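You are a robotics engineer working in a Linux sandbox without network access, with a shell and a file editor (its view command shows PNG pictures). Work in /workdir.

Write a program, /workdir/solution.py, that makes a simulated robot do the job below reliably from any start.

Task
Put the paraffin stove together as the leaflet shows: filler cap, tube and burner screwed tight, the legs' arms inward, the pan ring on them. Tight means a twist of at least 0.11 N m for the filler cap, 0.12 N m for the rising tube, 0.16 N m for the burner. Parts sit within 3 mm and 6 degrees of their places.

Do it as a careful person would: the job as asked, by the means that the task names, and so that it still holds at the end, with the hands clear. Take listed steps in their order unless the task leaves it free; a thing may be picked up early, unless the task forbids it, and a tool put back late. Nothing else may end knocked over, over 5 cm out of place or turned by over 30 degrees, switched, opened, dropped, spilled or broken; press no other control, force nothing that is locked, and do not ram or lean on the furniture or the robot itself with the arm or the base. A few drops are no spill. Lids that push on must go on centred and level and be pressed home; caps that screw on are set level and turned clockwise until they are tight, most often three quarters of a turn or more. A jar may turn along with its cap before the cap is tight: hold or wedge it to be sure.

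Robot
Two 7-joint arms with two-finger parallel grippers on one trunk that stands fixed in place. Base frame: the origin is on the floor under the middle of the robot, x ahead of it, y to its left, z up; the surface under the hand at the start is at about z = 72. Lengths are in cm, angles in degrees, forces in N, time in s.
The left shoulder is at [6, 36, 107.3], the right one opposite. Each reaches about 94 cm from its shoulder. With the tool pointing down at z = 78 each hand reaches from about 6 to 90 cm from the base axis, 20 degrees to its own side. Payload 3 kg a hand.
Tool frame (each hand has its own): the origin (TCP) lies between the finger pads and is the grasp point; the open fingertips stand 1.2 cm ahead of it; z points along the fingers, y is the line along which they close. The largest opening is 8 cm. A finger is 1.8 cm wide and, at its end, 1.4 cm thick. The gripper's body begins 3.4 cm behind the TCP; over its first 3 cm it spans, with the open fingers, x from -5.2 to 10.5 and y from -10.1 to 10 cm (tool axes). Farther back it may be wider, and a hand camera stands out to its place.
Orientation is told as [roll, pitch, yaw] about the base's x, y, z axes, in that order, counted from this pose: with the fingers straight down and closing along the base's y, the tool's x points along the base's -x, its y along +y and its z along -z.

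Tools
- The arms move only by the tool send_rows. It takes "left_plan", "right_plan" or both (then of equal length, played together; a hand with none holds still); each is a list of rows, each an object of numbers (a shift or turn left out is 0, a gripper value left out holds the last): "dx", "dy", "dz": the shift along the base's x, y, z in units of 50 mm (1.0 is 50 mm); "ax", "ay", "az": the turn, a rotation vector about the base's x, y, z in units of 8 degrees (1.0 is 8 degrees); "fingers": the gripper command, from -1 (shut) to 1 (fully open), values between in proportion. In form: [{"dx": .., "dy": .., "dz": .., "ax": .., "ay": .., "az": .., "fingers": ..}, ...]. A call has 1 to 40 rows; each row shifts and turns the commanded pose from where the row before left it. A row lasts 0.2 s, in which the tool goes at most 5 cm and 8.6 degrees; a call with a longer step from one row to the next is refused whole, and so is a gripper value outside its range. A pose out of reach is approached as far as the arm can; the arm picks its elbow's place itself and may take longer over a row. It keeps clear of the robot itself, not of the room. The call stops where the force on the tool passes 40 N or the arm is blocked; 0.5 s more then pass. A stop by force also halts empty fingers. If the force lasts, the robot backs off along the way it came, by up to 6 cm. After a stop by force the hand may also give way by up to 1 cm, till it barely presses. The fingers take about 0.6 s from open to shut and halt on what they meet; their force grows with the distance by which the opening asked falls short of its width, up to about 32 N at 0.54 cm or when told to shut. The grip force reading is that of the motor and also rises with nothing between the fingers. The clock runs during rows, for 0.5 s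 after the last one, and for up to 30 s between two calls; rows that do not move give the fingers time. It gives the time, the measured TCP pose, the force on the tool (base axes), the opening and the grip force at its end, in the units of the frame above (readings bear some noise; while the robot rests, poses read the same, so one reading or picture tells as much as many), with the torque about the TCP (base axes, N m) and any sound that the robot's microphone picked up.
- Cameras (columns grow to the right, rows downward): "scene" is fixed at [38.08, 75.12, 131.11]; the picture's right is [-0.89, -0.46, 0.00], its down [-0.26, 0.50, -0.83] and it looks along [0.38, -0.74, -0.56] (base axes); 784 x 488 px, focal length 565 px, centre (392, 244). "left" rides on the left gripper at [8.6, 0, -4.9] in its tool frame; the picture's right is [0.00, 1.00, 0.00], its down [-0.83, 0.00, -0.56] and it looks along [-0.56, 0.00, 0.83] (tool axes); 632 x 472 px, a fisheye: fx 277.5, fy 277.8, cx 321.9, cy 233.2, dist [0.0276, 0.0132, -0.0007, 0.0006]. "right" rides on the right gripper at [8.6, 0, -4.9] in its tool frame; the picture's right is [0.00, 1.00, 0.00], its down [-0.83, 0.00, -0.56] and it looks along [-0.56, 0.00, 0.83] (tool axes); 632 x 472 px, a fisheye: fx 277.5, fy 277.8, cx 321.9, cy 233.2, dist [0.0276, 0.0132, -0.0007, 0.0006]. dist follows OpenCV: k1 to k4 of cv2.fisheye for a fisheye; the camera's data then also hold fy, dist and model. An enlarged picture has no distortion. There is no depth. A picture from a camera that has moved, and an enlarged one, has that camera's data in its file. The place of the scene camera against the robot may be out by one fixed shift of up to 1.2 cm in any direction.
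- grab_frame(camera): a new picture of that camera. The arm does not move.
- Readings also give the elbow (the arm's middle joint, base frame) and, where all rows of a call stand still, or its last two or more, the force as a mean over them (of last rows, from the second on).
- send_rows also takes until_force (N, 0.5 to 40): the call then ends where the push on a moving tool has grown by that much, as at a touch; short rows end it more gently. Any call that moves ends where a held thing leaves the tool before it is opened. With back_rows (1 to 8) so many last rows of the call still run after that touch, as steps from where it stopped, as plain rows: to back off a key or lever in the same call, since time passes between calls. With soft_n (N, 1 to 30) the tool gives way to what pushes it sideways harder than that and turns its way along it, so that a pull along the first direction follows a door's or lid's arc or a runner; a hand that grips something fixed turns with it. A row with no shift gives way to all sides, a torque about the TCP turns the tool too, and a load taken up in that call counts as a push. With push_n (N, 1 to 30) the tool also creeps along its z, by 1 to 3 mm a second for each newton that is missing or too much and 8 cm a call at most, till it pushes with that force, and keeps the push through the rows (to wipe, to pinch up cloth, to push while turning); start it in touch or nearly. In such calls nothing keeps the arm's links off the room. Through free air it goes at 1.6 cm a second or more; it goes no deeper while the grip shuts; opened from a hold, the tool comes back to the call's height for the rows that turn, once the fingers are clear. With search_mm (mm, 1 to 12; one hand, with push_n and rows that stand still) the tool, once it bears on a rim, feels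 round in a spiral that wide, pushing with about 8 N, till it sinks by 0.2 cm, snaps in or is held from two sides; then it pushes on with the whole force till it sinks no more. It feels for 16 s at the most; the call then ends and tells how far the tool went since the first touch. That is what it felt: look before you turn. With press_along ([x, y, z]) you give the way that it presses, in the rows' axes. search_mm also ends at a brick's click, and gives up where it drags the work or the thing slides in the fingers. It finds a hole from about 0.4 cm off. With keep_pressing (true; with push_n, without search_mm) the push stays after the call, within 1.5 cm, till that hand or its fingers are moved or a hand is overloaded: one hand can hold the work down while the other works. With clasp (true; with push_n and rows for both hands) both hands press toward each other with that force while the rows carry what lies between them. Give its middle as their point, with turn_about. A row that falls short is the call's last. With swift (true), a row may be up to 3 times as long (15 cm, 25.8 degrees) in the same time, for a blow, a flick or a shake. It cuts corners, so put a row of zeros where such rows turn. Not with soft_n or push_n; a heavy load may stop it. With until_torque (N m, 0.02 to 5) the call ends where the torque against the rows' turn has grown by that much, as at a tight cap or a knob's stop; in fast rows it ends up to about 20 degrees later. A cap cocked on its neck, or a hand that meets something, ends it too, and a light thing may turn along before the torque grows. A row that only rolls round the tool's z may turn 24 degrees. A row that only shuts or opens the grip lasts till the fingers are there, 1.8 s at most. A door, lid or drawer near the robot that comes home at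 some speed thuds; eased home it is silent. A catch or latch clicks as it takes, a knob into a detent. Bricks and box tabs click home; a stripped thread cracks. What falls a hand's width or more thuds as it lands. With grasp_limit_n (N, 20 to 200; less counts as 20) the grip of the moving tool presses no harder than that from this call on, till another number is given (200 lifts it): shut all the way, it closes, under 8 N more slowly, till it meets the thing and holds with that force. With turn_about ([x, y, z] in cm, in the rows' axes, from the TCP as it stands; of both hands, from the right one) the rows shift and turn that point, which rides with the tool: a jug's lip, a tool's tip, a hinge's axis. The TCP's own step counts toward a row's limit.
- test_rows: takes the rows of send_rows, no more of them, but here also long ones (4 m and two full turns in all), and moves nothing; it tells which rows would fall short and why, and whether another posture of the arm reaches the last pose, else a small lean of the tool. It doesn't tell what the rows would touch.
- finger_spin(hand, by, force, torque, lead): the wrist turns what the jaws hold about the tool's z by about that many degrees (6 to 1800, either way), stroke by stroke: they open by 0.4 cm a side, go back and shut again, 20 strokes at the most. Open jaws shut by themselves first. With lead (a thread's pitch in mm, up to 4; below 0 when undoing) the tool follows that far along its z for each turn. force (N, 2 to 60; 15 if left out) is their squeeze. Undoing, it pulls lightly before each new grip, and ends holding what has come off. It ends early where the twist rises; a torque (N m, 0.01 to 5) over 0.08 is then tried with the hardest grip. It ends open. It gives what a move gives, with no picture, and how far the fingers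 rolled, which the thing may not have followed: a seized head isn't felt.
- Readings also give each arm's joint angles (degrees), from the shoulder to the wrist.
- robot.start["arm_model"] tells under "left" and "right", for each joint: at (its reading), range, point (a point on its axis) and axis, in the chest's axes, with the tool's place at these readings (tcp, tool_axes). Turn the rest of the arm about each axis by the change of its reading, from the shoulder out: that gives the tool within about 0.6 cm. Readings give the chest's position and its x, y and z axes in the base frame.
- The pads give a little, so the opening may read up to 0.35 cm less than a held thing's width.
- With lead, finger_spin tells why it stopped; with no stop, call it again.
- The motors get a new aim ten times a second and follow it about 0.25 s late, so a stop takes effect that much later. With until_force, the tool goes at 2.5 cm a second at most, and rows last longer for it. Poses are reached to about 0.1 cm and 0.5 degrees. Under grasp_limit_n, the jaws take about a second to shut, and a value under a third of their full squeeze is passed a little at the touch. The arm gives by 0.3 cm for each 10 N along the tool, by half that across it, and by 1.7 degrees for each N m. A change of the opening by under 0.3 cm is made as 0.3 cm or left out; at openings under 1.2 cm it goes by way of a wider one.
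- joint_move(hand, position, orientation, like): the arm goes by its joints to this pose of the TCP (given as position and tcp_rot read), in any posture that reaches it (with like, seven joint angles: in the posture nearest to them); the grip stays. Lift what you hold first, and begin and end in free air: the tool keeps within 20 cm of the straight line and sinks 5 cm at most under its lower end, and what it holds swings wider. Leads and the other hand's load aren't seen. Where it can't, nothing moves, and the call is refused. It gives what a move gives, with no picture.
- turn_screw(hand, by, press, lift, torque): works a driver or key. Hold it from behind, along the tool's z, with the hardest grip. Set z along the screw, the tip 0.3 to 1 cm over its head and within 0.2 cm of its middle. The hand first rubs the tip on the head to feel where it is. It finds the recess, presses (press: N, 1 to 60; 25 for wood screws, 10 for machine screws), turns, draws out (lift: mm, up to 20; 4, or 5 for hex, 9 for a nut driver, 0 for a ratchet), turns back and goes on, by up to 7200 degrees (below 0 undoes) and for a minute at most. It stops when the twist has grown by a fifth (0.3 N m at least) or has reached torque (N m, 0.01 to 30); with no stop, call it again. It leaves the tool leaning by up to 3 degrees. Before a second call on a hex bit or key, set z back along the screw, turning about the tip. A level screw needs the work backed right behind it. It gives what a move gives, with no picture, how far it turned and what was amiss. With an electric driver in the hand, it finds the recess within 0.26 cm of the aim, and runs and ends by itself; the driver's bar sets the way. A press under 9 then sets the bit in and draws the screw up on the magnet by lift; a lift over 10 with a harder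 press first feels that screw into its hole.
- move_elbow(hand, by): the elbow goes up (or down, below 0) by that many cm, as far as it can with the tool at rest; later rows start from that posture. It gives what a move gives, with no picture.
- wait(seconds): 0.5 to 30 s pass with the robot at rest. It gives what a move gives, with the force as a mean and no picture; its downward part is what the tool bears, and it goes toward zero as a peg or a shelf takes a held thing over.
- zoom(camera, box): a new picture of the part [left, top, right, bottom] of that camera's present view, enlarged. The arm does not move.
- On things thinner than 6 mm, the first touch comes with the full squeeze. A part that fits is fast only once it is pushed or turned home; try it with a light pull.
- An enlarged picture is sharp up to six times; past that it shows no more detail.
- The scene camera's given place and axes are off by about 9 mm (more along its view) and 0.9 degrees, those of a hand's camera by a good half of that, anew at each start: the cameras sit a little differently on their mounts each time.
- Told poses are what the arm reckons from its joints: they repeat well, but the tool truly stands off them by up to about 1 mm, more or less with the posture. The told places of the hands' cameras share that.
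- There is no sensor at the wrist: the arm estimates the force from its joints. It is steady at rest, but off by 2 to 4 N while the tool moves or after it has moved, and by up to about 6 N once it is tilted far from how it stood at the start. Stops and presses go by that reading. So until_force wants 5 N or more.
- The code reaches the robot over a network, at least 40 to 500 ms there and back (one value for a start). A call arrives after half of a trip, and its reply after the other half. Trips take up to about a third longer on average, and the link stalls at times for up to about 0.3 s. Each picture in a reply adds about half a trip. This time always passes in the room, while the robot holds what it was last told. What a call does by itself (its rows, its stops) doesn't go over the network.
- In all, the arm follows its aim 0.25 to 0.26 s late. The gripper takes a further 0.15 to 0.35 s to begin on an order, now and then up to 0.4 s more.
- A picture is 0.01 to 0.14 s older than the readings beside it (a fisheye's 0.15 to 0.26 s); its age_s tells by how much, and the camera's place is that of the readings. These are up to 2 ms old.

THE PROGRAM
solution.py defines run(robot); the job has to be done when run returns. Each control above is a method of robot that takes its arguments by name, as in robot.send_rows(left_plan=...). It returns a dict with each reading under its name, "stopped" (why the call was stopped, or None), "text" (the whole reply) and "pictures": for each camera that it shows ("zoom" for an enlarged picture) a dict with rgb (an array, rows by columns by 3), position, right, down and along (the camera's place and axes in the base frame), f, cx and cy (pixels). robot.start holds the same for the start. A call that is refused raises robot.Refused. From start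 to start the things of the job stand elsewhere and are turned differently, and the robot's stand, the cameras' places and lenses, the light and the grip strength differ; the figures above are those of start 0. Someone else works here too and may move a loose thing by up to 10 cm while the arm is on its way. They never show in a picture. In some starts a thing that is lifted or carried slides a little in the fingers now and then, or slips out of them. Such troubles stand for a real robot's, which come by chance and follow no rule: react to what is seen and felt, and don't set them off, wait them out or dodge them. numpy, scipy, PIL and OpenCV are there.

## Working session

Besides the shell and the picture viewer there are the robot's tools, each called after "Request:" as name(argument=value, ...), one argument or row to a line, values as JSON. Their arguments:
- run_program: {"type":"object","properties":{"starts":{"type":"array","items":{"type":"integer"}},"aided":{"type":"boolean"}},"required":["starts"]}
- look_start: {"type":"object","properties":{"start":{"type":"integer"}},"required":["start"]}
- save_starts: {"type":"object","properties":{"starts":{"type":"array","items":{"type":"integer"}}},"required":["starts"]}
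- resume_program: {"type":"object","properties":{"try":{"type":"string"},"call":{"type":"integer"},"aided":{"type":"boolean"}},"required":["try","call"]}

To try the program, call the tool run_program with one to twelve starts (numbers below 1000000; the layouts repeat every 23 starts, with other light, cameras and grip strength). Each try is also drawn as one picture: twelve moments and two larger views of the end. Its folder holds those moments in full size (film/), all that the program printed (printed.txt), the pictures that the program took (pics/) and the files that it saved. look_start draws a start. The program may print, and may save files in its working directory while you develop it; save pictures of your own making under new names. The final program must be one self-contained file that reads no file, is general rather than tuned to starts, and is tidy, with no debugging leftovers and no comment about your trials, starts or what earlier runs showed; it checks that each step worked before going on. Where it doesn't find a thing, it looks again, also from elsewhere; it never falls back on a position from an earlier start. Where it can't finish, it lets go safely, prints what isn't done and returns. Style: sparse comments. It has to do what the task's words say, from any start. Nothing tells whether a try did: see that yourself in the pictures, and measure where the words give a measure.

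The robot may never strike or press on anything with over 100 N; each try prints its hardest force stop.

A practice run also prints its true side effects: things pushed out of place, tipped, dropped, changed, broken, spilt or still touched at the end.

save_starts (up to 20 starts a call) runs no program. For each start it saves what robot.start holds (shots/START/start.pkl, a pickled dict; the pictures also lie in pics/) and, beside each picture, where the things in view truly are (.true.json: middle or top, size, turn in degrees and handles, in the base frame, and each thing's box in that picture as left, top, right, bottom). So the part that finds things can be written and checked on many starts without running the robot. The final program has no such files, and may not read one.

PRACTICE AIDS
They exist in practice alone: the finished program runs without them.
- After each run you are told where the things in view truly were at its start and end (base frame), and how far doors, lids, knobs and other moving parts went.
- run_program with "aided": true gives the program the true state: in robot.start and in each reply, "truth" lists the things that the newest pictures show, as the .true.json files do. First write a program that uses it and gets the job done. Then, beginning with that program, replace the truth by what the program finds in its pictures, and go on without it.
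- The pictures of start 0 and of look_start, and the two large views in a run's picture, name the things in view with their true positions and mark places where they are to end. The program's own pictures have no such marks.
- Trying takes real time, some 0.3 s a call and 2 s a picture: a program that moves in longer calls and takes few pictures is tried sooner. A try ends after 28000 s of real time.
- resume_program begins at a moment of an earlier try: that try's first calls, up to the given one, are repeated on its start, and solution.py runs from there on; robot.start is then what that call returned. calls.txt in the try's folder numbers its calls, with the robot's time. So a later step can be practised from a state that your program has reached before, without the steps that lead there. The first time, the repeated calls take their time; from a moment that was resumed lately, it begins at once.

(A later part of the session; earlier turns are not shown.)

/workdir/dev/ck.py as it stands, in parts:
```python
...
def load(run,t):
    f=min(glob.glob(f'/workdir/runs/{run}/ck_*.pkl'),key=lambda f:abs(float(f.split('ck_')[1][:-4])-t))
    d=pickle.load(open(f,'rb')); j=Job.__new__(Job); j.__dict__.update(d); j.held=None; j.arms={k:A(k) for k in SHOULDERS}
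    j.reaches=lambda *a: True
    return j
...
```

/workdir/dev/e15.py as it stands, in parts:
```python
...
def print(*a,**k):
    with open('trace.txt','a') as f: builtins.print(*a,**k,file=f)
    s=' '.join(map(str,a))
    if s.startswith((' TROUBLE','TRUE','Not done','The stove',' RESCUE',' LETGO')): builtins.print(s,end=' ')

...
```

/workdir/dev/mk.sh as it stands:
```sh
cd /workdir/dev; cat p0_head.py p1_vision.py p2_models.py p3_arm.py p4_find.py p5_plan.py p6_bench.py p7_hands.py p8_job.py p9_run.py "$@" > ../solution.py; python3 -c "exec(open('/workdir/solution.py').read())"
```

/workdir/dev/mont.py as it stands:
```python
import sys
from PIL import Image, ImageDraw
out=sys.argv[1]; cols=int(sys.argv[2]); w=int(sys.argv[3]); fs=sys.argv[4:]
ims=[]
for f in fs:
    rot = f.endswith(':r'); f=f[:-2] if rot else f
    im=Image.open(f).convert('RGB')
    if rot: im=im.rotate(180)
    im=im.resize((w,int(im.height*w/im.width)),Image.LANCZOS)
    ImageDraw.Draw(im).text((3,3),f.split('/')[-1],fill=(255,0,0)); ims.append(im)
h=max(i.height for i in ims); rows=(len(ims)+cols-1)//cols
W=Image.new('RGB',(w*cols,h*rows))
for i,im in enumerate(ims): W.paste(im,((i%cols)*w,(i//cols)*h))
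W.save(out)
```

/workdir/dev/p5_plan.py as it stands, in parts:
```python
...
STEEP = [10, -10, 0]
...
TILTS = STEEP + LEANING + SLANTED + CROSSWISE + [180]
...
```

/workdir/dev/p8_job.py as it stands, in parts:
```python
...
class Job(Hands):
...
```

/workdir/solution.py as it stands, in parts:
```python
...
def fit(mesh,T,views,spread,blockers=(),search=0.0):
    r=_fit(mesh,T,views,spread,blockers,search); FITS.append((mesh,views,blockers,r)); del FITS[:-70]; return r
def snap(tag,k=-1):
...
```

Request:
run_program(
  starts=[230,233,235],
  aided=true,
)

```text
start 230: the program ran to its end; ended at 999 s after 677 calls; force stops 0; side effects: none; picture: runs/060_start230/film.png
truly, at the start (base frame, cm): stove tank middle [78.4, 7.0, 76.0], turned -3.0 degrees; stove leg middle [64.7, -5.0, 80.8], turned -119.0 degrees; stove leg middle [69.6, -7.6, 80.8], turned -119.0 degrees; stove leg middle [74.4, -10.2, 80.8], turned -119.0 degrees; pan ring middle [88.5, -17.6, 72.4], turned 167.0 degrees; spirit cup middle [89.1, 18.4, 72.6], turned 178.0 degrees; inner burner cap middle [64.7, 32.2, 72.6], turned -153.0 degrees; outer burner cap middle [79.5, 41.2, 72.9], turned 3.0 degrees; filler cap middle [82.2, 34.8, 72.7], turned 178.0 degrees; rising tube middle [68.6, 41.3, 73.1], turned -38.0 degrees; burner middle [69.8, 25.1, 74.0], turned -50.0 degrees; leg holder middle [69.1, -9.0, 73.8], turned -119.0 degrees
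truly, at the end (base frame, cm): stove tank middle [71.9, 12.2, 76.0], turned -67.0 degrees; stove leg middle [76.1, 39.7, 72.2], turned -84.0 degrees; stove leg middle [69.5, -7.6, 80.8], turned -118.0 degrees; stove leg middle [74.4, -10.2, 80.8], turned -118.0 degrees; pan ring middle [88.5, -17.6, 72.4], turned 167.0 degrees; spirit cup middle [70.8, 12.4, 83.0], turned -103.0 degrees; inner burner cap middle [70.8, 12.4, 86.6], turned -168.0 degrees; outer burner cap middle [70.9, 12.4, 86.8], turned -12.0 degrees; filler cap middle [66.9, 10.8, 79.9], turned 71.0 degrees; rising tube middle [70.8, 12.4, 81.4], turned 81.0 degrees; burner middle [70.8, 12.4, 84.7], turned -60.0 degrees
e "solution.py", line 2052, in measured
    h=b.held; k=[i for i,f in enumerate(FITS) if f[3][0] is h.H][-1]; d=inv(RD['H'])@h.H; p=apply(inv(RD['H']),(0,0,0))
                ~~~~~~~~~~~~~~~~~~~~~~~~~~~~~~~~~~~~~~~~~~~~~~~~^^^^
IndexError: list index out of range
 S79 TROUBLE[930] list index out of range;Traceback (most recent call last):
  File "solution.py", line 1505, in insert
    self.measure()
    ~~~~~~~~~~~~^^
  File "solution.py", line 2044, in g
    r=f(*a,**k); after(r,*a,**k); return r
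                 ~~~~~^^^^^^^^^^
  File "solution.py", line 2052, in measured
    h=b.held; k=[i for i,f in enumerate(FITS) if f[3][0] is h.H][-1]; d=inv(RD['H'])@h.H; p=apply(inv(RD['H']),(0,0,0))
                ~~~~~~~~~~~~~~~~~~~~~~~~~~~~~~~~~~~~~~~~~~~~~~~~^^^^
IndexError: list index out of range
 S65 TROUBLE[941] list index out of range;Traceback (most recent call last):
  File "solution.py", line 1505, in insert
    self.measure()
    ~~~~~~~~~~~~^^
  File "solution.py", line 2044, in g
    r=f(*a,**k); after(r,*a,**k); return r
                 ~~~~~^^^^^^^^^^
  File "solution.py", line 2052, in measured
    h=b.held; k=[i for i,f in enumerate(FITS) if f[3][0] is h.H][-1]; d=inv(RD['H'])@h.H; p=apply(inv(RD['H']),(0,0,0))
                ~~~~~~~~~~~~~~~~~~~~~~~~~~~~~~~~~~~~~~~~~~~~~~~~^^^^
IndexError: list index out of range
 S64 TROUBLE[953] list index out of range;Traceback (most recent call last):
  File "solution.py", line 1505, in insert
    self.measure()
    ~~~~~~~~~~~~^^
  File "solution.py", line 2044, in g
    r=f(*a,**k); after(r,*a,**k); return r
                 ~~~~~^^^^^^^^^^
  File "solution.py", line 2052, in measured
    h=b.held; k=[i for i,f in enumerate(FITS) if f[3][0] is h.H][-1]; d=inv(RD['H'])@h.H; p=apply(inv(RD['H']),(0,0,0))
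                ~~~~~~~~~~~~~~~~~~~~~~~~~~~~~~~~~~~~~~~~~~~~~~~~^^^^
IndexError: list index out of range
 S63 TROUBLE[965] list index out of range;Traceback (most recent call last):
  File "solution.py", line 1505, in insert
    self.measure()
    ~~~~~~~~~~~~^^
  File "solution.py", line 2044, in g
    r=f(*a,**k); after(r,*a,**k); return r
                 ~~~~~^^^^^^^^^^
  File "solution.py", line 2052, in measured
    h=b.held; k=[i for i,f in enumerate(FITS) if f[3][0] is h.H][-1]; d=inv(RD['H'])@h.H; p=apply(inv(RD['H']),(0,0,0))
                ~~~~~~~~~~~~~~~~~~~~~~~~~~~~~~~~~~~~~~~~~~~~~~~~^^^^
IndexError: list index out of range
 !third Not done: first leg, second leg, third leg, pan ring
TRUE

start 233: the program ran to its end; ended at 1051 s after 700 calls; force stops 0; side effects: none; picture: runs/060_start233/film.png
truly, at the start (base frame, cm): stove tank middle [77.0, 6.7, 76.0], turned -91.0 degrees; stove leg middle [73.2, -5.1, 80.8], turned -92.0 degrees; stove leg middle [78.7, -5.3, 80.8], turned -92.0 degrees; stove leg middle [84.2, -5.5, 80.8], turned -92.0 degrees; pan ring middle [71.6, -27.0, 72.4], turned 130.0 degrees; spirit cup middle [61.6, 34.9, 72.6], turned -88.0 degrees; inner burner cap middle [86.6, 37.2, 72.6], turned 173.0 degrees; outer burner cap middle [68.9, 20.9, 72.9], turned 125.0 degrees; filler cap middle [61.7, 11.1, 72.7], turned 12.0 degrees; rising tube middle [81.9, 30.5, 73.1], turned 49.0 degrees; burner middle [64.5, 2.5, 74.0], turned 158.0 degrees; leg holder middle [79.0, -6.8, 73.8], turned -92.0 degrees
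truly, at the end (base frame, cm): stove tank middle [72.6, 7.9, 76.0], turned -139.0 degrees; stove leg middle [67.1, 7.9, 82.0], turned -169.0 degrees; stove leg middle [78.9, -4.9, 80.7], turned -92.0 degrees; stove leg middle [84.2, -5.5, 80.8], turned -92.0 degrees; pan ring middle [71.6, -27.0, 72.4], turned 130.0 degrees; spirit cup middle [72.5, 8.9, 83.0], turned -145.0 degrees; inner burner cap middle [72.5, 8.9, 86.6], turned 128.0 degrees; outer burner cap middle [72.5, 8.9, 86.8], turned 140.0 degrees; filler cap middle [69.7, 12.1, 79.9], turned -56.0 degrees; rising tube middle [72.5, 8.9, 81.4], turned 23.0 degrees; burner middle [72.5, 8.9, 84.7], turned 129.0 degrees; sheave middle [61.5, -61.5, 72.8], turned -90.0 degrees
olution.py", line 2052, in measured
    h=b.held; k=[i for i,f in enumerate(FITS) if f[3][0] is h.H][-1]; d=inv(RD['H'])@h.H; p=apply(inv(RD['H']),(0,0,0))
                ~~~~~~~~~~~~~~~~~~~~~~~~~~~~~~~~~~~~~~~~~~~~~~~~^^^^
IndexError: list index out of range
 S85 TROUBLE[988] list index out of range;Traceback (most recent call last):
  File "solution.py", line 1505, in insert
    self.measure()
    ~~~~~~~~~~~~^^
  File "solution.py", line 2044, in g
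    r=f(*a,**k); after(r,*a,**k); return r
                 ~~~~~^^^^^^^^^^
  File "solution.py", line 2052, in measured
    h=b.held; k=[i for i,f in enumerate(FITS) if f[3][0] is h.H][-1]; d=inv(RD['H'])@h.H; p=apply(inv(RD['H']),(0,0,0))
                ~~~~~~~~~~~~~~~~~~~~~~~~~~~~~~~~~~~~~~~~~~~~~~~~^^^^
IndexError: list index out of range
 S85 TROUBLE[999] list index out of range;Traceback (most recent call last):
  File "solution.py", line 1505, in insert
    self.measure()
    ~~~~~~~~~~~~^^
  File "solution.py", line 2044, in g
    r=f(*a,**k); after(r,*a,**k); return r
                 ~~~~~^^^^^^^^^^
  File "solution.py", line 2052, in measured
    h=b.held; k=[i for i,f in enumerate(FITS) if f[3][0] is h.H][-1]; d=inv(RD['H'])@h.H; p=apply(inv(RD['H']),(0,0,0))
                ~~~~~~~~~~~~~~~~~~~~~~~~~~~~~~~~~~~~~~~~~~~~~~~~^^^^
IndexError: list index out of range
 S85 TROUBLE[1008] list index out of range;Traceback (most recent call last):
  File "solution.py", line 1505, in insert
    self.measure()
    ~~~~~~~~~~~~^^
  File "solution.py", line 2044, in g
    r=f(*a,**k); after(r,*a,**k); return r
                 ~~~~~^^^^^^^^^^
  File "solution.py", line 2052, in measured
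    h=b.held; k=[i for i,f in enumerate(FITS) if f[3][0] is h.H][-1]; d=inv(RD['H'])@h.H; p=apply(inv(RD['H']),(0,0,0))
                ~~~~~~~~~~~~~~~~~~~~~~~~~~~~~~~~~~~~~~~~~~~~~~~~^^^^
IndexError: list index out of range
 S79 TROUBLE[1020] list index out of range;Traceback (most recent call last):
  File "solution.py", line 1505, in insert
    self.measure()
    ~~~~~~~~~~~~^^
  File "solution.py", line 2044, in g
    r=f(*a,**k); after(r,*a,**k); return r
                 ~~~~~^^^^^^^^^^
  File "solution.py", line 2052, in measured
    h=b.held; k=[i for i,f in enumerate(FITS) if f[3][0] is h.H][-1]; d=inv(RD['H'])@h.H; p=apply(inv(RD['H']),(0,0,0))
                ~~~~~~~~~~~~~~~~~~~~~~~~~~~~~~~~~~~~~~~~~~~~~~~~^^^^
IndexError: list index out of range
 !secondNot done: first leg, second leg, pan ring
TRUE leg(-1,0,0)t1

start 235: the program ran to its end; ended at 1267 s after 734 calls; force stops 0; side effects: none; picture: runs/060_start235/film.png
truly, at the start (base frame, cm): stove tank middle [80.6, 9.8, 76.0], turned 14.0 degrees; stove leg middle [70.4, -3.3, 80.8], turned -120.0 degrees; stove leg middle [75.2, -6.0, 80.8], turned -120.0 degrees; stove leg middle [79.9, -8.8, 80.8], turned -120.0 degrees; pan ring middle [78.9, -24.2, 72.4], turned 47.0 degrees; spirit cup middle [87.3, 45.1, 72.6], turned 43.0 degrees; inner burner cap middle [85.8, 26.6, 72.6], turned -109.0 degrees; outer burner cap middle [80.3, 23.3, 72.9], turned 107.0 degrees; filler cap middle [81.2, 32.5, 72.7], turned -110.0 degrees; rising tube middle [65.4, 16.4, 73.1], turned 75.0 degrees; burner middle [75.6, 49.2, 74.0], turned -2.0 degrees; leg holder middle [74.6, -7.4, 73.8], turned -120.0 degrees
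truly, at the end (base frame, cm): stove tank middle [72.1, 14.9, 76.0], turned -46.0 degrees; stove leg middle [72.6, 9.4, 82.0], turned -76.0 degrees; stove leg middle [65.8, 16.3, 82.0], turned 165.0 degrees; stove leg middle [68.9, 29.8, 72.6], turned 90.0 degrees; pan ring middle [78.9, -24.2, 72.4], turned 47.0 degrees; spirit cup middle [71.0, 14.9, 83.0], turned -6.0 degrees; inner burner cap middle [71.1, 14.7, 86.6], turned -124.0 degrees; outer burner cap middle [71.1, 14.7, 86.8], turned -179.0 degrees; filler cap middle [68.0, 11.8, 79.9], turned -169.0 degrees; rising tube middle [71.1, 14.8, 81.4], turned 115.0 degrees; burner middle [71.1, 14.8, 84.7], turned -68.0 degrees; sheave middle [66.5, -56.5, 72.8], turned -90.0 degrees
tion.py", line 2052, in measured
    h=b.held; k=[i for i,f in enumerate(FITS) if f[3][0] is h.H][-1]; d=inv(RD['H'])@h.H; p=apply(inv(RD['H']),(0,0,0))
                ~~~~~~~~~~~~~~~~~~~~~~~~~~~~~~~~~~~~~~~~~~~~~~~~^^^^
IndexError: list index out of range
 S76 TROUBLE[1183] list index out of range;Traceback (most recent call last):
  File "solution.py", line 1505, in insert
    self.measure()
    ~~~~~~~~~~~~^^
  File "solution.py", line 2044, in g
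    r=f(*a,**k); after(r,*a,**k); return r
                 ~~~~~^^^^^^^^^^
  File "solution.py", line 2052, in measured
    h=b.held; k=[i for i,f in enumerate(FITS) if f[3][0] is h.H][-1]; d=inv(RD['H'])@h.H; p=apply(inv(RD['H']),(0,0,0))
                ~~~~~~~~~~~~~~~~~~~~~~~~~~~~~~~~~~~~~~~~~~~~~~~~^^^^
IndexError: list index out of range
 S74 TROUBLE[1201] list index out of range;Traceback (most recent call last):
  File "solution.py", line 1505, in insert
    self.measure()
    ~~~~~~~~~~~~^^
  File "solution.py", line 2044, in g
    r=f(*a,**k); after(r,*a,**k); return r
                 ~~~~~^^^^^^^^^^
  File "solution.py", line 2052, in measured
    h=b.held; k=[i for i,f in enumerate(FITS) if f[3][0] is h.H][-1]; d=inv(RD['H'])@h.H; p=apply(inv(RD['H']),(0,0,0))
                ~~~~~~~~~~~~~~~~~~~~~~~~~~~~~~~~~~~~~~~~~~~~~~~~^^^^
IndexError: list index out of range
 S74 TROUBLE[1213] list index out of range;Traceback (most recent call last):
  File "solution.py", line 1505, in insert
    self.measure()
    ~~~~~~~~~~~~^^
  File "solution.py", line 2044, in g
    r=f(*a,**k); after(r,*a,**k); return r
                 ~~~~~^^^^^^^^^^
  File "solution.py", line 2052, in measured
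    h=b.held; k=[i for i,f in enumerate(FITS) if f[3][0] is h.H][-1]; d=inv(RD['H'])@h.H; p=apply(inv(RD['H']),(0,0,0))
                ~~~~~~~~~~~~~~~~~~~~~~~~~~~~~~~~~~~~~~~~~~~~~~~~^^^^
IndexError: list index out of range
 S76 TROUBLE[1224] list index out of range;Traceback (most recent call last):
  File "solution.py", line 1505, in insert
    self.measure()
    ~~~~~~~~~~~~^^
  File "solution.py", line 2044, in g
    r=f(*a,**k); after(r,*a,**k); return r
                 ~~~~~^^^^^^^^^^
  File "solution.py", line 2052, in measured
    h=b.held; k=[i for i,f in enumerate(FITS) if f[3][0] is h.H][-1]; d=inv(RD['H'])@h.H; p=apply(inv(RD['H']),(0,0,0))
                ~~~~~~~~~~~~~~~~~~~~~~~~~~~~~~~~~~~~~~~~~~~~~~~~^^^^
IndexError: list index out of range
 !first Not done: first leg, pan ring
TRUE leg(0,2,0)t2 leg(-1,0,0)t2
```

```bash
cd /workdir/dev; sed -i 's/del FITS\[:-70\]/del FITS[:-200]/' dbg.py; grep -n "width + 0.7" p5_plan.py; for s in 230 233 235; do echo "== $s"; grep -v '^ *File\|^ *[~^]\|^IndexError\|self.measure\|r=f(\|h=b.held' ../runs/060_start$s/printed.txt | cut -c1-230 | head -26; ls ../runs/060_start$s/ck_* | sed 's/.*ck_//;s/.pkl//' | sort -n | tr '\n' ' '; echo; done
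```

```text
134:        if box_gaps(grip, hand_boxes(width + 0.7, BACK_OFF), own).min() < 0.12:
== 230

[62] tank l c1 0/0>68,13,72 L83 -filler
[90] filler l c0 0/0>69,9,80 False
[115] filler l c0 0/0>69,9,80 L89 F32 S63 H90 C91..... 9 a5r138 a5r138 a14r138 2
[279] rising l c4 38/52>70,13,80 L20 S76 H75 C77...... 7 -3 a7 a2 a2 a3 5 a8 a9 -1
[529] spirit l c5 26/26>70,13,82 L92 S59 H79 C89
[574] burner l c1 0/0>70,13,83 L90 S74 H81 C82...... 8 a2 6 a8 a15 -5
[788] inner  l c2 0/0>71,12,86 L88 S73 H90 C87
[826] outer  l c2 0/0>71,12,86 L90 S71 H66 C84
[862] third  l c0 2/0>70,5,74 L76 w387/32 S63 S80 TROUBLE[867] list index out of range;Traceback (most recent call last):
 S79 TROUBLE[877] list index out of range;Traceback (most recent call last):
 S79 TROUBLE[888] list index out of range;Traceback (most recent call last):
 S80 TROUBLE[899] list index out of range;Traceback (most recent call last):
 S79 TROUBLE[908] list index out of range;Traceback (most recent call last):
 S79 TROUBLE[919] list index out of range;Traceback (most recent call last):
 S79 TROUBLE[930] list index out of range;Traceback (most recent call last):
 S65 TROUBLE[941] list index out of range;Traceback (most recent call last):
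 S64 TROUBLE[953] list index out of range;Traceback (most recent call last):
 S63 TROUBLE[965] list index out of range;Traceback (most recent call last):
 !third Not done: first leg, second leg, third leg, pan ring
TRUE 
0.0 37.5 77.3 90.3 94.8 114.7 130.6 252.6 278.9 296.2 501.0 528.7 547.7 573.5 586.3 765.9 787.8 803.8 826.5 845.1 861.5 867.1 877.2 887.6 898.8 908.2 918.7 929.7 940.6 953.3 
== 233

[58] tank l c1 0/0>71,10,72 L74
[98] filler r c3 36/36>67,9,80 L94 F30 S83 H88 C88..... 10 a3r82 a5r82 a9x3r82 3
[273] rising l c1 0/0>79,31,73 L16 H62e(0,-2,0)
[314] rising l c3 38/52>72,9,79 L19 S73 H80 C85...... 7 -2 a8 a7 a7 -0
[528] spirit l c0 0/0>72,9,82 L80 S70 H78e(0,-2,-1) C80
[575] burner r c1 18/18>72,9,83 L71 STOP[578] the held thing left the to left[ 0.  -0.   2.3] TROUBLE[578] held thing left tool; commanded pose; !burner TROUBLE[578] burner slipped out of fingers;
[620] burner r c1 18/18>72,9,83 L73 S80 H77 C82...... 6 6 a12 a15 -3
[823] inner  l c3 18/18>72,9,86 L85 S81 H87e(-1,-2,0) C84
[864] outer  l c2 10/10>72,9,86 L89 S68 H73e(0,-2,0) C82
[904] third  r c1 2/0>66,7,74 L66 w385/30 S58 S68 H88 d0.5/1 C91
[945] second r c2 20/18>77,4,74 L82 w383/30 S76 S83 TROUBLE[950] list index out of range;Traceback (most recent call last):
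 S85 TROUBLE[961] list index out of range;Traceback (most recent call last):
 S84 TROUBLE[970] list index out of range;Traceback (most recent call last):
 S84 TROUBLE[979] list index out of range;Traceback (most recent call last):
 S85 TROUBLE[988] list index out of range;Traceback (most recent call last):
 S85 TROUBLE[999] list index out of range;Traceback (most recent call last):
 S85 TROUBLE[1008] list index out of range;Traceback (most recent call last):
 S79 TROUBLE[1020] list index out of range;Traceback (most recent call last):
 !secondNot done: first leg, second leg, pan ring
TRUE leg(-1,0,0)t1
0.0 29.9 68.3 98.3 112.8 244.2 272.6 287.4 314.4 331.0 503.3 527.8 544.4 574.9 577.8 589.4 619.9 637.2 801.1 822.8 839.6 863.5 880.4 903.7 925.9 944.6 950.4 961.0 970.1 979.2 988.0 998.6 1007.5 
== 235

[79] rising l c2 1/0>62,34,73 L25 H82
[121] tank l c1 0/0>68,15,72 L81
[160] filler l c0 0/0>69,11,80 L84 F36 S68 H85 C82..... 7 a12r-123 a6r-124 2
[351] rising l c6 38/52>70,15,80 L26 S76 H81 d0.1/3 C84...... 6 -2 a4 a5 a6 a5 -3
[608] spirit l c2 18/18>70,15,82 L86 S75 H89 C91
[655] burner l c0 0/0>70,15,83 L83 S65 H76 C78..... 10 6 -2 a7 a13 -1
[910] inner  l c3 18/18>71,15,86 L80 S80 H90e(0,-2,1) C86
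[957] outer  l c4 18/18>71,15,86 L89 S71 H77 C81
[999] third  l c1 2/0>73,8,74 L88 w384/36 S69 S81 H89 C89 0.17,0.04,2
[1044] second l c2 12/10>64,17,74 L88 w384/36 S69 S80 H90 C96
[1098] first  l c5 20/18>76,20,74 L83 w386/36 S78 S75 TROUBLE[1109] list index out of range;Traceback (most recent call last):
 S75 TROUBLE[1123] list index out of range;Traceback (most recent call last):
 S75 TROUBLE[1135] list index out of range;Traceback (most recent call last):
 S76 TROUBLE[1146] list index out of range;Traceback (most recent call last):
 S76 TROUBLE[1158] list index out of range;Traceback (most recent call last):
 S75 TROUBLE[1170] list index out of range;Traceback (most recent call last):
 S76 TROUBLE[1183] list index out of range;Traceback (most recent call last):
 S74 TROUBLE[1201] list index out of range;Traceback (most recent call last):
 S74 TROUBLE[1213] list index out of range;Traceback (most recent call last):
 S76 TROUBLE[1224] list index out of range;Traceback (most recent call last):
 !first Not done: first leg, pan ring
TRUE leg(0,2,0)t2 leg(-1,0,0)t2
0.0 42.5 78.8 92.5 137.0 159.7 176.7 323.8 351.1 371.0 583.1 608.0 629.0 655.0 674.7 884.8 909.7 929.0 956.6 978.8 998.7 1023.6 1043.5 1069.6 1097.9 1108.9 1122.8 1134.8 1146.2 1158.1 1170.2 1183.4 1201.2 1212.9 
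```

```bash
cd /workdir/dev; sh mk.sh dbg.py e11.py; awk '$2>=843 && $2<=848' ../runs/060_start230/calls.txt; echo; awk '$2>=1067 && $2<=1072' ../runs/060_start235/calls.txt; echo; awk '$2>=923 && $2<=928' ../runs/060_start233/calls.txt
```

```text
594 843.6 s send_rows
595 845.1 s send_rows
596 845.2 s zoom
597 846.1 s test_rows
598 847.7 s send_rows

649 1067.9 s send_rows
650 1069.6 s send_rows
651 1069.9 s zoom
652 1070.4 s zoom
653 1071.9 s test_rows

628 923.0 s send_rows
629 924.5 s send_rows
630 925.9 s send_rows
631 926.0 s zoom
632 926.1 s zoom
633 927.5 s test_rows
```

Request:
resume_program(
  try="060_start230",
  call=596,
  aided=true,
)

```text
start 230: the program ran to its end; ended at 1050 s after 124 calls; force stops 0; side effects: none; picture: runs/061_start230/film.png
truly, at the start (base frame, cm): stove tank middle [78.4, 7.0, 76.0], turned -3.0 degrees; stove leg middle [64.7, -5.0, 80.8], turned -119.0 degrees; stove leg middle [69.6, -7.6, 80.8], turned -119.0 degrees; stove leg middle [74.4, -10.2, 80.8], turned -119.0 degrees; pan ring middle [88.5, -17.6, 72.4], turned 167.0 degrees; spirit cup middle [89.1, 18.4, 72.6], turned 178.0 degrees; inner burner cap middle [64.7, 32.2, 72.6], turned -153.0 degrees; outer burner cap middle [79.5, 41.2, 72.9], turned 3.0 degrees; filler cap middle [82.2, 34.8, 72.7], turned 178.0 degrees; rising tube middle [68.6, 41.3, 73.1], turned -38.0 degrees; burner middle [69.8, 25.1, 74.0], turned -50.0 degrees; leg holder middle [69.1, -9.0, 73.8], turned -119.0 degrees
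truly, at the end (base frame, cm): stove tank middle [71.9, 12.2, 76.0], turned -67.0 degrees; stove leg middle [70.3, 7.0, 82.0], turned -97.0 degrees; stove leg middle [66.4, 15.7, 82.0], turned 143.0 degrees; stove leg middle [76.0, 14.5, 82.0], turned 23.0 degrees; pan ring middle [70.8, 12.5, 89.6], turned 180.0 degrees; spirit cup middle [70.8, 12.4, 83.0], turned -102.0 degrees; outer burner cap middle [70.9, 12.4, 86.8], turned -12.0 degrees; filler cap middle [66.9, 10.8, 79.9], turned 71.0 degrees; rising tube middle [70.8, 12.4, 81.4], turned 81.0 degrees; burner middle [70.8, 12.4, 84.7], turned -60.0 degrees

[860] third  l c0 2/0>70,5,74 L80 w387/32 S64 S79 H84 C89
[901] second l c1 2/0>65,17,74 L79 w384/32 S67 S79 H85e(0,0,2)y-0 C88
[954] first  l c3 12/10>77,15,74 L84 w387/32 S78 S79 H85 C79
[1014] pan ri r c3 10/10>71,12,89 L85 H81 S77w H79 C80The stove is assembled.
TRUE leg(-1,1,0)t2 leg(-1,1,0)t1 leg(-1,-1,0)t1 pan(-1,0,0)t0
```

```bash
cd /workdir/dev; ls ../runs/061_start230/ck_* | sed 's/.*ck_//;s/.pkl//' | sort -n | tr '\n' ' '; awk '$2>=975 && $2<=1000' ../runs/061_start230/calls.txt | tr '\n' ';'
cat > e17.py <<'E'

# practice only: fetches the ring with ever steeper grips before it is fitted
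_choose=Job.choose; FORCE=[42,31,18]
def choose(b,name,goals,tilts=TILTS):
    if name=='pan ring' and FORCE:
        if tilts is STEEP: return None
        p=_choose(b,name,goals,[FORCE[0],-FORCE[0]])
        if p: FORCE.pop(0)
        return p
    return _choose(b,name,goals,tilts)
Job.choose=choose
E
sh mk.sh dbg.py e11.py e17.py
```

```text
845.2 860.1 883.9 901.1 929.6 954.0 982.6 1014.2 679 979.7 s send_rows;680 981.2 s send_rows;681 982.6 s send_rows;682 982.7 s zoom;683 982.9 s zoom;684 986.1 s send_rows;685 990.1 s send_rows;686 990.2 s test_rows;687 991.1 s send_rows;688 994.5 s send_rows;689 994.6 s zoom;
```

Request:
resume_program(
  try="061_start230",
  call=683,
  aided=true,
)

```text
start 230: the program ran to its end; ended at 1215 s after 126 calls; force stops 0; side effects: none; picture: runs/062_start230/film.png
truly, at the start (base frame, cm): stove tank middle [78.4, 7.0, 76.0], turned -3.0 degrees; stove leg middle [64.7, -5.0, 80.8], turned -119.0 degrees; stove leg middle [69.6, -7.6, 80.8], turned -119.0 degrees; stove leg middle [74.4, -10.2, 80.8], turned -119.0 degrees; pan ring middle [88.5, -17.6, 72.4], turned 167.0 degrees; spirit cup middle [89.1, 18.4, 72.6], turned 178.0 degrees; inner burner cap middle [64.7, 32.2, 72.6], turned -153.0 degrees; outer burner cap middle [79.5, 41.2, 72.9], turned 3.0 degrees; filler cap middle [82.2, 34.8, 72.7], turned 178.0 degrees; rising tube middle [68.6, 41.3, 73.1], turned -38.0 degrees; burner middle [69.8, 25.1, 74.0], turned -50.0 degrees; leg holder middle [69.1, -9.0, 73.8], turned -119.0 degrees
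truly, at the end (base frame, cm): stove tank middle [69.1, 8.1, 76.0], turned -63.0 degrees; stove leg middle [67.7, 2.7, 82.0], turned -93.0 degrees; stove leg middle [63.4, 11.1, 82.0], turned 147.0 degrees; stove leg middle [73.1, 10.7, 82.0], turned 27.0 degrees; pan ring middle [68.2, 8.4, 89.6], turned 150.0 degrees; spirit cup middle [68.1, 8.3, 83.0], turned -98.0 degrees; outer burner cap middle [68.1, 8.3, 86.8], turned -7.0 degrees; filler cap middle [64.2, 6.3, 79.9], turned 75.0 degrees; rising tube middle [68.1, 8.3, 81.4], turned 85.0 degrees; burner middle [68.1, 8.3, 84.7], turned -56.0 degrees
 TROUBLE[983] there is no way to fit pan ring from;
[1016] tank r c6 42/42>68,8,72 L70
[1055] pan ri r c4 42/42>78,-27,72 L82 H83 d0.4/5 H85
[1102] pan ri r c2 31/31>78,-27,72 L85 H84 d0.3/13 !pan ri
[1146] pan ri r c1 18/18>68,-26,72 L81 H82 d0.4/1 H83 gap0.18
[1180] pan ri r c0 0/0>68,8,89 L80 H87 S77w H86 C81The stove is assembled.
TRUE leg(0,-1,0)t1 leg(-2,2,0)t2 leg(0,-1,0)t2 pan(0,2,0)t0
```

```bash
cd /workdir/dev; mkdir -p old/v55; cp p*.py old/v55/; sh mk.sh; wc -l ../solution.py; grep -c "pickle\|truth\|open(" ../solution.py; md5sum ../solution.py
```

```text
1958 ../solution.py
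0
af526bcd35d43806be9b6b016b646f61  ../solution.py
```

Request:
run_program(
  starts=[253,236,237,238,239,240],
)

```text
start 253: the program ran to its end; ended at 1177 s after 683 calls; force stops 0; side effects: none; picture: runs/063_start253/film.png
truly, at the start (base frame, cm): stove tank middle [78.4, 7.0, 76.0], turned -3.0 degrees; stove leg middle [64.7, -5.0, 80.8], turned -119.0 degrees; stove leg middle [69.6, -7.6, 80.8], turned -119.0 degrees; stove leg middle [74.4, -10.2, 80.8], turned -119.0 degrees; pan ring middle [88.5, -17.6, 72.4], turned 167.0 degrees; spirit cup middle [89.1, 18.4, 72.6], turned 178.0 degrees; inner burner cap middle [64.7, 32.2, 72.6], turned -153.0 degrees; outer burner cap middle [79.5, 41.2, 72.9], turned 3.0 degrees; filler cap middle [82.2, 34.8, 72.7], turned 178.0 degrees; rising tube middle [68.6, 41.3, 73.1], turned -38.0 degrees; burner middle [69.8, 25.1, 74.0], turned -50.0 degrees; sheave middle [66.5, -61.5, 72.8], turned -90.0 degrees; sheave middle [66.5, -71.5, 72.8], turned -90.0 degrees
truly, at the end (base frame, cm): stove tank middle [72.1, 13.4, 76.0], turned -43.0 degrees; stove leg middle [72.7, 7.8, 82.0], turned -73.0 degrees; stove leg middle [65.7, 14.3, 82.0], turned 167.0 degrees; stove leg middle [74.8, 17.2, 82.0], turned 47.0 degrees; pan ring middle [71.2, 13.2, 89.6], turned 179.0 degrees; spirit cup middle [71.1, 13.2, 83.0], turned -95.0 degrees; inner burner cap middle [71.1, 13.2, 86.6], turned -168.0 degrees; outer burner cap middle [71.1, 13.2, 86.8], turned -27.0 degrees; filler cap middle [68.1, 10.1, 79.9], turned 88.0 degrees; rising tube middle [71.1, 13.2, 81.4], turned 108.0 degrees; burner middle [71.1, 13.2, 84.7], turned -55.0 degrees
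The stove is assembled.

start 236: the program ran to its end; ended at 1038 s after 703 calls; force stops 0; side effects: none; picture: runs/063_start236/film.png
truly, at the start (base frame, cm): stove tank middle [80.0, 4.8, 76.0], turned 46.0 degrees; stove leg middle [62.3, -18.0, 80.8], turned -84.0 degrees; stove leg middle [67.8, -17.4, 80.8], turned -84.0 degrees; stove leg middle [73.3, -16.8, 80.8], turned -84.0 degrees; pan ring middle [69.4, -32.1, 72.4], turned 108.0 degrees; spirit cup middle [60.4, 8.9, 72.6], turned -60.0 degrees; inner burner cap middle [66.2, 16.4, 72.6], turned -44.0 degrees; outer burner cap middle [82.5, 20.0, 72.9], turned 15.0 degrees; filler cap middle [60.4, -3.1, 72.7], turned 155.0 degrees; rising tube middle [62.7, 32.4, 73.1], turned 40.0 degrees; burner middle [67.9, 22.6, 74.0], turned -35.0 degrees; leg holder middle [68.2, -18.8, 73.8], turned -84.0 degrees
truly, at the end (base frame, cm): stove tank middle [67.7, -1.4, 76.0], turned -48.0 degrees; stove leg middle [67.8, -7.0, 82.0], turned -78.0 degrees; stove leg middle [70.9, 2.1, 82.0], turned 42.0 degrees; stove leg middle [61.3, 0.4, 82.0], turned 162.0 degrees; pan ring middle [66.6, -1.5, 89.6], turned 138.0 degrees; spirit cup middle [66.7, -1.5, 83.0], turned -88.0 degrees; inner burner cap middle [66.6, -1.5, 86.6], turned -43.0 degrees; outer burner cap middle [66.6, -1.4, 86.8], turned 0.0 degrees; filler cap middle [63.4, -4.3, 79.9], turned 78.0 degrees; rising tube middle [66.6, -1.5, 81.4], turned 86.0 degrees; burner middle [66.6, -1.5, 84.7], turned -108.0 degrees
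The stove is assembled.

start 237: the program ran to its end; ended at 2156 s after 997 calls; force stops 0; side effects: none; picture: runs/063_start237/film.png
truly, at the start (base frame, cm): stove tank middle [72.4, 8.8, 76.0], turned -27.0 degrees; stove leg middle [71.4, -7.9, 80.8], turned -78.0 degrees; stove leg middle [76.8, -6.7, 80.8], turned -78.0 degrees; stove leg middle [82.2, -5.6, 80.8], turned -78.0 degrees; pan ring middle [72.1, -25.9, 72.4], turned 118.0 degrees; spirit cup middle [69.2, 30.6, 72.6], turned 67.0 degrees; inner burner cap middle [58.9, 22.1, 72.6], turned 179.0 degrees; outer burner cap middle [81.1, 43.7, 72.9], turned -12.0 degrees; filler cap middle [72.4, 40.5, 72.7], turned 168.0 degrees; rising tube middle [76.5, 27.4, 73.1], turned 82.0 degrees; burner middle [63.3, 39.7, 74.0], turned -34.0 degrees; leg holder middle [77.3, -8.1, 73.8], turned -78.0 degrees
truly, at the end (base frame, cm): stove tank middle [64.0, 3.4, 76.0], turned -91.0 degrees; stove leg middle [71.4, -7.9, 80.8], turned -78.0 degrees; stove leg middle [76.8, -6.7, 80.8], turned -78.0 degrees; stove leg middle [82.2, -5.6, 80.8], turned -78.0 degrees; pan ring middle [72.1, -25.9, 72.4], turned 118.0 degrees; spirit cup middle [63.2, 4.1, 83.0], turned 36.0 degrees; inner burner cap middle [63.2, 4.1, 86.6], turned 179.0 degrees; outer burner cap middle [79.6, 35.2, 73.7], turned -33.0 degrees; filler cap middle [58.9, 4.2, 79.9], turned 74.0 degrees; rising tube middle [63.2, 4.1, 81.4], turned 44.0 degrees; burner middle [63.2, 4.1, 84.7], turned -113.0 degrees; sheave middle [61.5, -56.5, 72.8], turned -90.0 degrees
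Trouble: stopped in row 5 (left hand): the held thing left the tool; the commanded pose is now the measured one
Trouble: the burner slipped out of the fingers
Trouble: stopped in row 4 (left hand): the held thing left the tool; the commanded pose is now the measured one
Trouble: the outer cap slipped out of the fingers
Not done: outer cap, first leg, second leg, third leg, pan ring

start 238: the program ran to its end; ended at 1074 s after 788 calls; force stops 0; side effects: none; picture: runs/063_start238/film.png
truly, at the start (base frame, cm): stove tank middle [76.7, 5.7, 76.0], turned -112.0 degrees; stove leg middle [73.5, -8.1, 80.8], turned -89.0 degrees; stove leg middle [79.0, -7.9, 80.8], turned -89.0 degrees; stove leg middle [84.5, -7.8, 80.8], turned -89.0 degrees; pan ring middle [65.9, -24.6, 72.4], turned 57.0 degrees; spirit cup middle [61.6, -3.1, 72.6], turned -62.0 degrees; inner burner cap middle [78.5, 24.3, 72.6], turned -53.0 degrees; outer burner cap middle [62.0, 39.1, 72.9], turned -30.0 degrees; filler cap middle [78.8, 18.6, 72.7], turned 19.0 degrees; rising tube middle [81.8, 44.1, 73.1], turned -54.0 degrees; burner middle [61.6, 16.1, 74.0], turned -98.0 degrees; leg holder middle [79.3, -9.4, 73.8], turned -89.0 degrees
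truly, at the end (base frame, cm): stove tank middle [68.9, 7.2, 76.0], turned 170.0 degrees; stove leg middle [68.7, 2.6, 82.0], turned -100.0 degrees; stove leg middle [65.2, 11.4, 82.0], turned 140.0 degrees; stove leg middle [75.0, 9.7, 82.0], turned 20.0 degrees; pan ring middle [69.7, 8.0, 89.6], turned 73.0 degrees; spirit cup middle [69.7, 8.0, 83.0], turned -82.0 degrees; inner burner cap middle [69.7, 7.9, 86.6], turned -83.0 degrees; outer burner cap middle [69.7, 8.0, 86.8], turned -60.0 degrees; filler cap middle [70.4, 12.2, 79.9], turned -89.0 degrees; rising tube middle [69.7, 7.9, 81.4], turned -7.0 degrees; burner middle [69.7, 7.9, 84.7], turned -140.0 degrees; sheave middle [61.5, -61.5, 72.8], turned -90.0 degrees
Trouble: there is no way to fit the spirit cup from here
The stove is assembled.

start 239: the program ran to its end; ended at 1249 s after 788 calls; force stops 0; side effects: none; picture: runs/063_start239/film.png
truly, at the start (base frame, cm): stove tank middle [78.5, -1.6, 76.0], turned 35.0 degrees; stove leg middle [68.8, -22.5, 80.8], turned -69.0 degrees; stove leg middle [74.0, -20.5, 80.8], turned -69.0 degrees; stove leg middle [79.2, -18.6, 80.8], turned -69.0 degrees; pan ring middle [76.1, -42.0, 72.4], turned 62.0 degrees; spirit cup middle [66.5, 19.4, 72.6], turned -21.0 degrees; inner burner cap middle [74.0, 29.6, 72.6], turned -99.0 degrees; outer burner cap middle [63.6, 7.2, 72.9], turned -101.0 degrees; filler cap middle [63.1, -1.0, 72.7], turned -153.0 degrees; rising tube middle [63.1, 27.5, 73.1], turned 10.0 degrees; burner middle [83.7, 16.7, 74.0], turned 178.0 degrees; leg holder middle [74.8, -21.8, 73.8], turned -70.0 degrees
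truly, at the end (base frame, cm): stove tank middle [68.8, -3.9, 76.0], turned -4.0 degrees; stove leg middle [72.7, -7.9, 82.0], turned -34.0 degrees; stove leg middle [68.4, 0.7, 82.0], turned 86.0 degrees; stove leg middle [63.2, -7.0, 82.0], turned -154.0 degrees; pan ring middle [68.2, -4.6, 89.6], turned 93.0 degrees; spirit cup middle [68.2, -4.7, 83.0], turned -54.0 degrees; inner burner cap middle [68.1, -4.7, 86.6], turned -158.0 degrees; outer burner cap middle [68.2, -4.8, 86.8], turned -99.0 degrees; filler cap middle [67.8, -9.0, 79.9], turned 120.0 degrees; rising tube middle [68.1, -4.7, 81.4], turned 116.0 degrees; burner middle [68.1, -4.7, 84.7], turned 122.0 degrees
Trouble: stopped in row 5 (left hand): the held thing left the tool; the commanded pose is now the measured one
Trouble: the filler cap slipped out of the fingers
Trouble: the inner cap didn't go home
The stove is assembled.

start 240: the program ran to its end; ended at 1281 s after 775 calls; force stops 0; side effects: none; picture: runs/063_start240/film.png
truly, at the start (base frame, cm): stove tank middle [65.6, 0.9, 76.0], turned -82.0 degrees; stove leg middle [66.9, -16.4, 80.8], turned -98.0 degrees; stove leg middle [72.3, -17.2, 80.8], turned -98.0 degrees; stove leg middle [77.8, -18.0, 80.8], turned -98.0 degrees; pan ring middle [77.7, -34.7, 72.4], turned -21.0 degrees; spirit cup middle [88.3, 8.1, 72.6], turned 86.0 degrees; inner burner cap middle [62.3, 28.9, 72.6], turned -72.0 degrees; outer burner cap middle [88.2, 23.5, 72.9], turned 176.0 degrees; filler cap middle [68.2, 17.8, 72.7], turned -77.0 degrees; rising tube middle [79.5, -2.0, 73.1], turned 129.0 degrees; burner middle [79.5, 19.5, 74.0], turned -9.0 degrees; leg holder middle [72.4, -18.6, 73.8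], turned -98.0 degrees
truly, at the end (base frame, cm): stove tank middle [63.4, 2.6, 76.0], turned -168.0 degrees; stove leg middle [65.1, -1.7, 82.0], turned -78.0 degrees; stove leg middle [68.1, 7.1, 82.0], turned 42.0 degrees; stove leg middle [58.6, 5.4, 82.0], turned 162.0 degrees; pan ring middle [63.8, 3.6, 89.6], turned 23.0 degrees; spirit cup middle [64.0, 3.6, 83.0], turned 140.0 degrees; inner burner cap middle [63.9, 3.5, 86.6], turned -87.0 degrees; outer burner cap middle [64.0, 3.6, 86.8], turned 162.0 degrees; filler cap middle [63.0, 7.8, 79.9], turned -172.0 degrees; rising tube middle [63.9, 3.6, 81.4], turned 180.0 degrees; burner middle [63.9, 3.6, 84.7], turned -46.0 degrees
Trouble: there is no way to fit the rising tube from here
Trouble: stopped in row 5 (left hand): the held thing left the tool; the commanded pose is now the measured one
Trouble: the spirit cup slipped out of the fingers
Trouble: stopped in row 5 (left hand): the held thing left the tool; the commanded pose is now the measured one
Trouble: the burner slipped out of the fingers
Trouble: the third leg didn't go home
The stove is assembled.
```

```bash
cd /workdir/runs/063_start237; awk '$2>=930 && $2<=1130' calls.txt | sed 's/ s / /;s/send_rows/R/;s/zoom/Z/;s/test_rows/t/' | tr '\n' ';'; echo; python3 - <<'E'
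import json,glob,os
fs=sorted(glob.glob('pics/*_zoom.json'),key=lambda f:int(os.path.basename(f).split('_')[0]))
for f in fs[-130:-95]+fs[-14:]:
    d=json.load(open(f)); print(os.path.basename(f)[:-10],d['position'],d['f'],end=' | ')
E
```

```text
587 931.5 R;588 931.7 Z;589 933.3 Z;590 935.1 t;591 936.3 R;592 936.6 Z;593 943.3 R;594 950.3 R;595 950.6 Z;596 952.6 R;597 954.8 R;598 955.8 R;599 956.8 R;600 957.8 R;601 959.7 R;602 961.2 R;603 961.6 t;604 963.6 R;605 964.6 R;606 964.9 Z;607 967.0 R;608 969.0 R;609 970.4 R;610 972.0 R;611 972.3 Z;612 974.9 t;613 977.9 R;614 983.5 R;615 983.8 Z;616 986.8 R;617 993.5 R;618 993.8 Z;619 995.8 R;620 998.0 R;621 999.0 R;622 1000.0 R;623 1001.7 R;624 1003.3 R;625 1003.6 t;626 1004.9 R;627 1009.9 R;628 1011.3 R;629 1011.6 Z;630 1013.0 R;631 1014.8 R;632 1016.2 R;633 1017.8 R;634 1018.1 Z;635 1021.4 R;636 1026.4 R;637 1026.7 Z;638 1028.0 Z;639 1035.4 t;640 1036.4 R;641 1037.6 R;642 1037.9 Z;643 1041.3 R;644 1047.8 R;645 1048.1 Z;646 1048.8 t;647 1051.8 R;648 1054.4 R;649 1054.7 Z;650 1060.2 R;651 1067.1 R;652 1067.4 Z;653 1074.5 t;654 1077.5 R;655 1082.1 R;656 1082.4 Z;657 1086.0 R;658 1092.5 R;659 1092.7 Z;660 1093.4 t;661 1096.4 R;662 1099.0 R;663 1099.3 Z;664 1104.8 R;665 1111.7 R;666 1112.0 Z;667 1118.8 t;668 1121.8 R;669 1126.4 R;670 1126.7 Z;
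511 [57.96, -2.86, 90.53] 719.6 | 525 [56.44, -1.31, 90.46] 510.9 | 526 [56.42, -1.3, 90.46] 718.0 | 548 [58.07, -2.8, 90.46] 508.3 | 549 [58.03, -2.83, 90.46] 727.3 | 579 [57.71, -2.59, 90.32] 505.9 | 580 [57.7, -2.58, 90.33] 725.4 | 592 [54.69, 5.94, 90.22] 500.9 | 593 [54.69, 5.94, 90.23] 727.3 | 598 [54.41, 22.13, 112.43] 332.5 | 601 [51.4, 26.38, 83.37] 1603.8 | 613 [55.66, 8.31, 94.46] 901.0 | 614 [55.65, 8.31, 94.45] 1136.2 | 622 [55.63, 8.3, 97.11] 1603.8 | 626 [66.38, 43.76, 111.71] 330.6 | 629 [70.85, 43.68, 81.83] 1282.5 | 643 [65.45, 34.83, 112.34] 331.7 | 644 [65.45, 34.84, 112.34] 1458.3 | 647 [66.32, 35.62, 111.75] 332.7 | 650 [92.66, 35.4, 86.77] 1311.0 | 661 [81.7, 37.63, 84.46] 873.2 | 667 [78.79, 35.95, 86.78] 1309.8 | 671 [65.34, 35.99, 111.59] 329.8 | 674 [67.87, 39.18, 79.84] 1287.2 | 685 [78.15, 34.88, 87.1] 854.3 | 691 [75.88, 31.04, 88.0] 1281.3 | 694 [65.99, 36.6, 111.69] 331.3 | 695 [65.99, 36.59, 111.69] 1611.1 | 699 [65.89, 35.28, 111.78] 332.1 | 702 [75.05, 28.06, 83.68] 1222.7 | 706 [65.85, 35.09, 111.73] 331.2 | 709 [79.39, 34.94, 86.83] 1238.7 | 714 [65.84, 35.26, 111.74] 333.0 | 717 [74.9, 28.15, 83.57] 1216.3 | 721 [65.72, 35.03, 111.64] 331.7 | 1019 [65.84, 35.3, 111.85] 334.5 | 1022 [74.85, 28.11, 83.92] 1249.6 | 1026 [65.85, 34.99, 111.71] 331.3 | 1030 [79.39, 34.95, 86.84] 1236.5 | 1034 [65.92, 35.27, 111.77] 333.2 | 1037 [74.92, 28.14, 83.67] 1226.9 | 1041 [65.8, 35.05, 111.66] 330.3 | 1044 [79.56, 34.92, 86.86] 1238.7 | 1048 [66.01, 35.19, 111.74] 332.0 | 1051 [75.08, 28.06, 83.77] 1230.1 | 1055 [65.86, 35.05, 111.78] 331.7 | 1058 [79.35, 35.02, 86.94] 1250.8 | 1062 [65.84, 35.21, 111.82] 334.2 | 1066 [74.91, 28.06, 83.72] 1231.1 | 
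```

View /workdir/runs/063_start237/film.png

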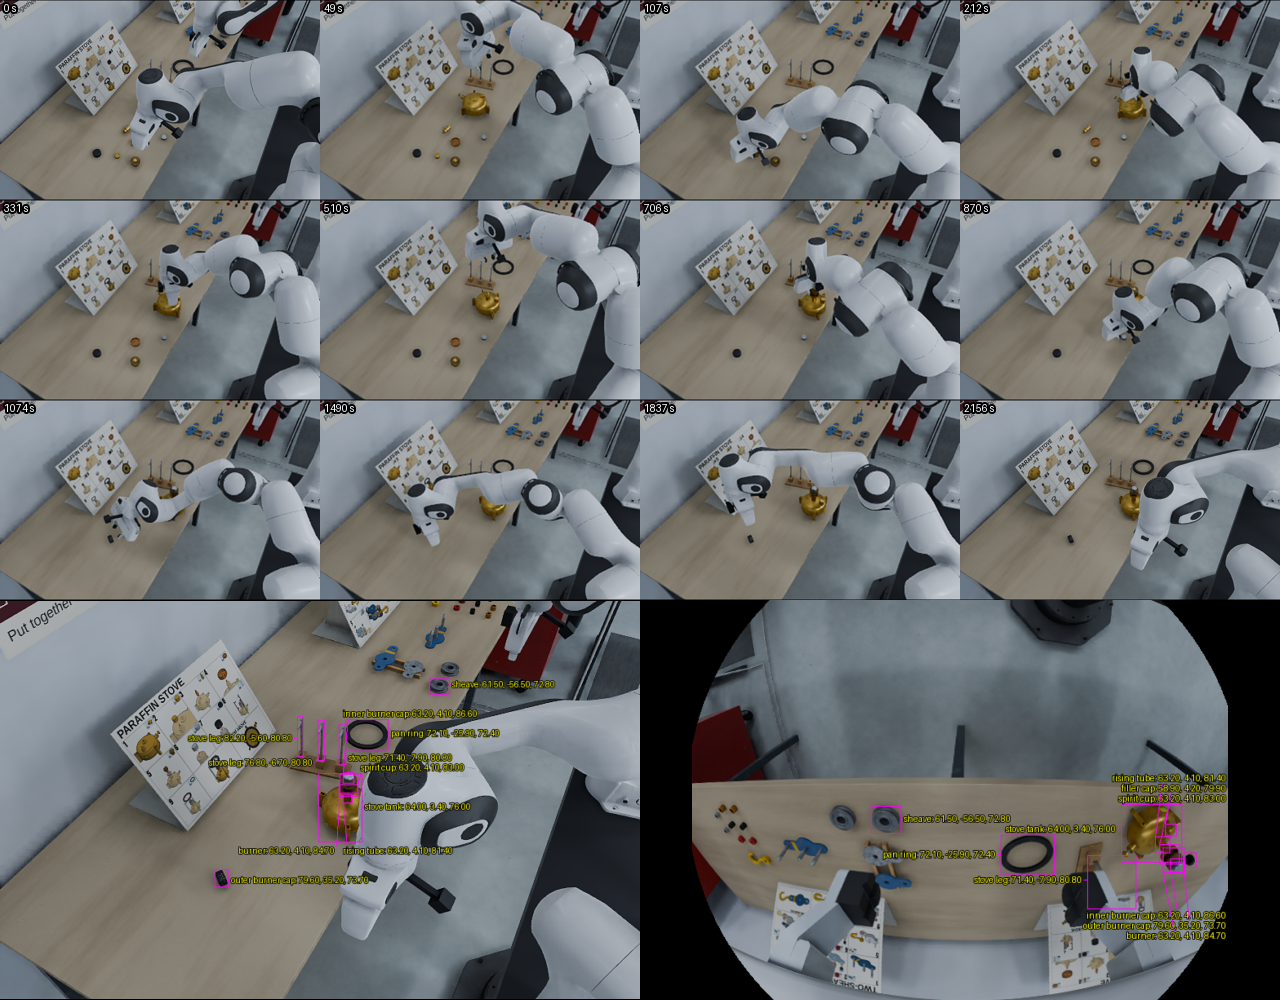

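```bash
cd /workdir/runs/063_start237; python3 ../../dev/mont.py /workdir/dev/m2.png 4 340 pics/{644,650,661,667,674,685,691,695,702,709,717,1066}_zoom.png
```

```text
(no output)
```

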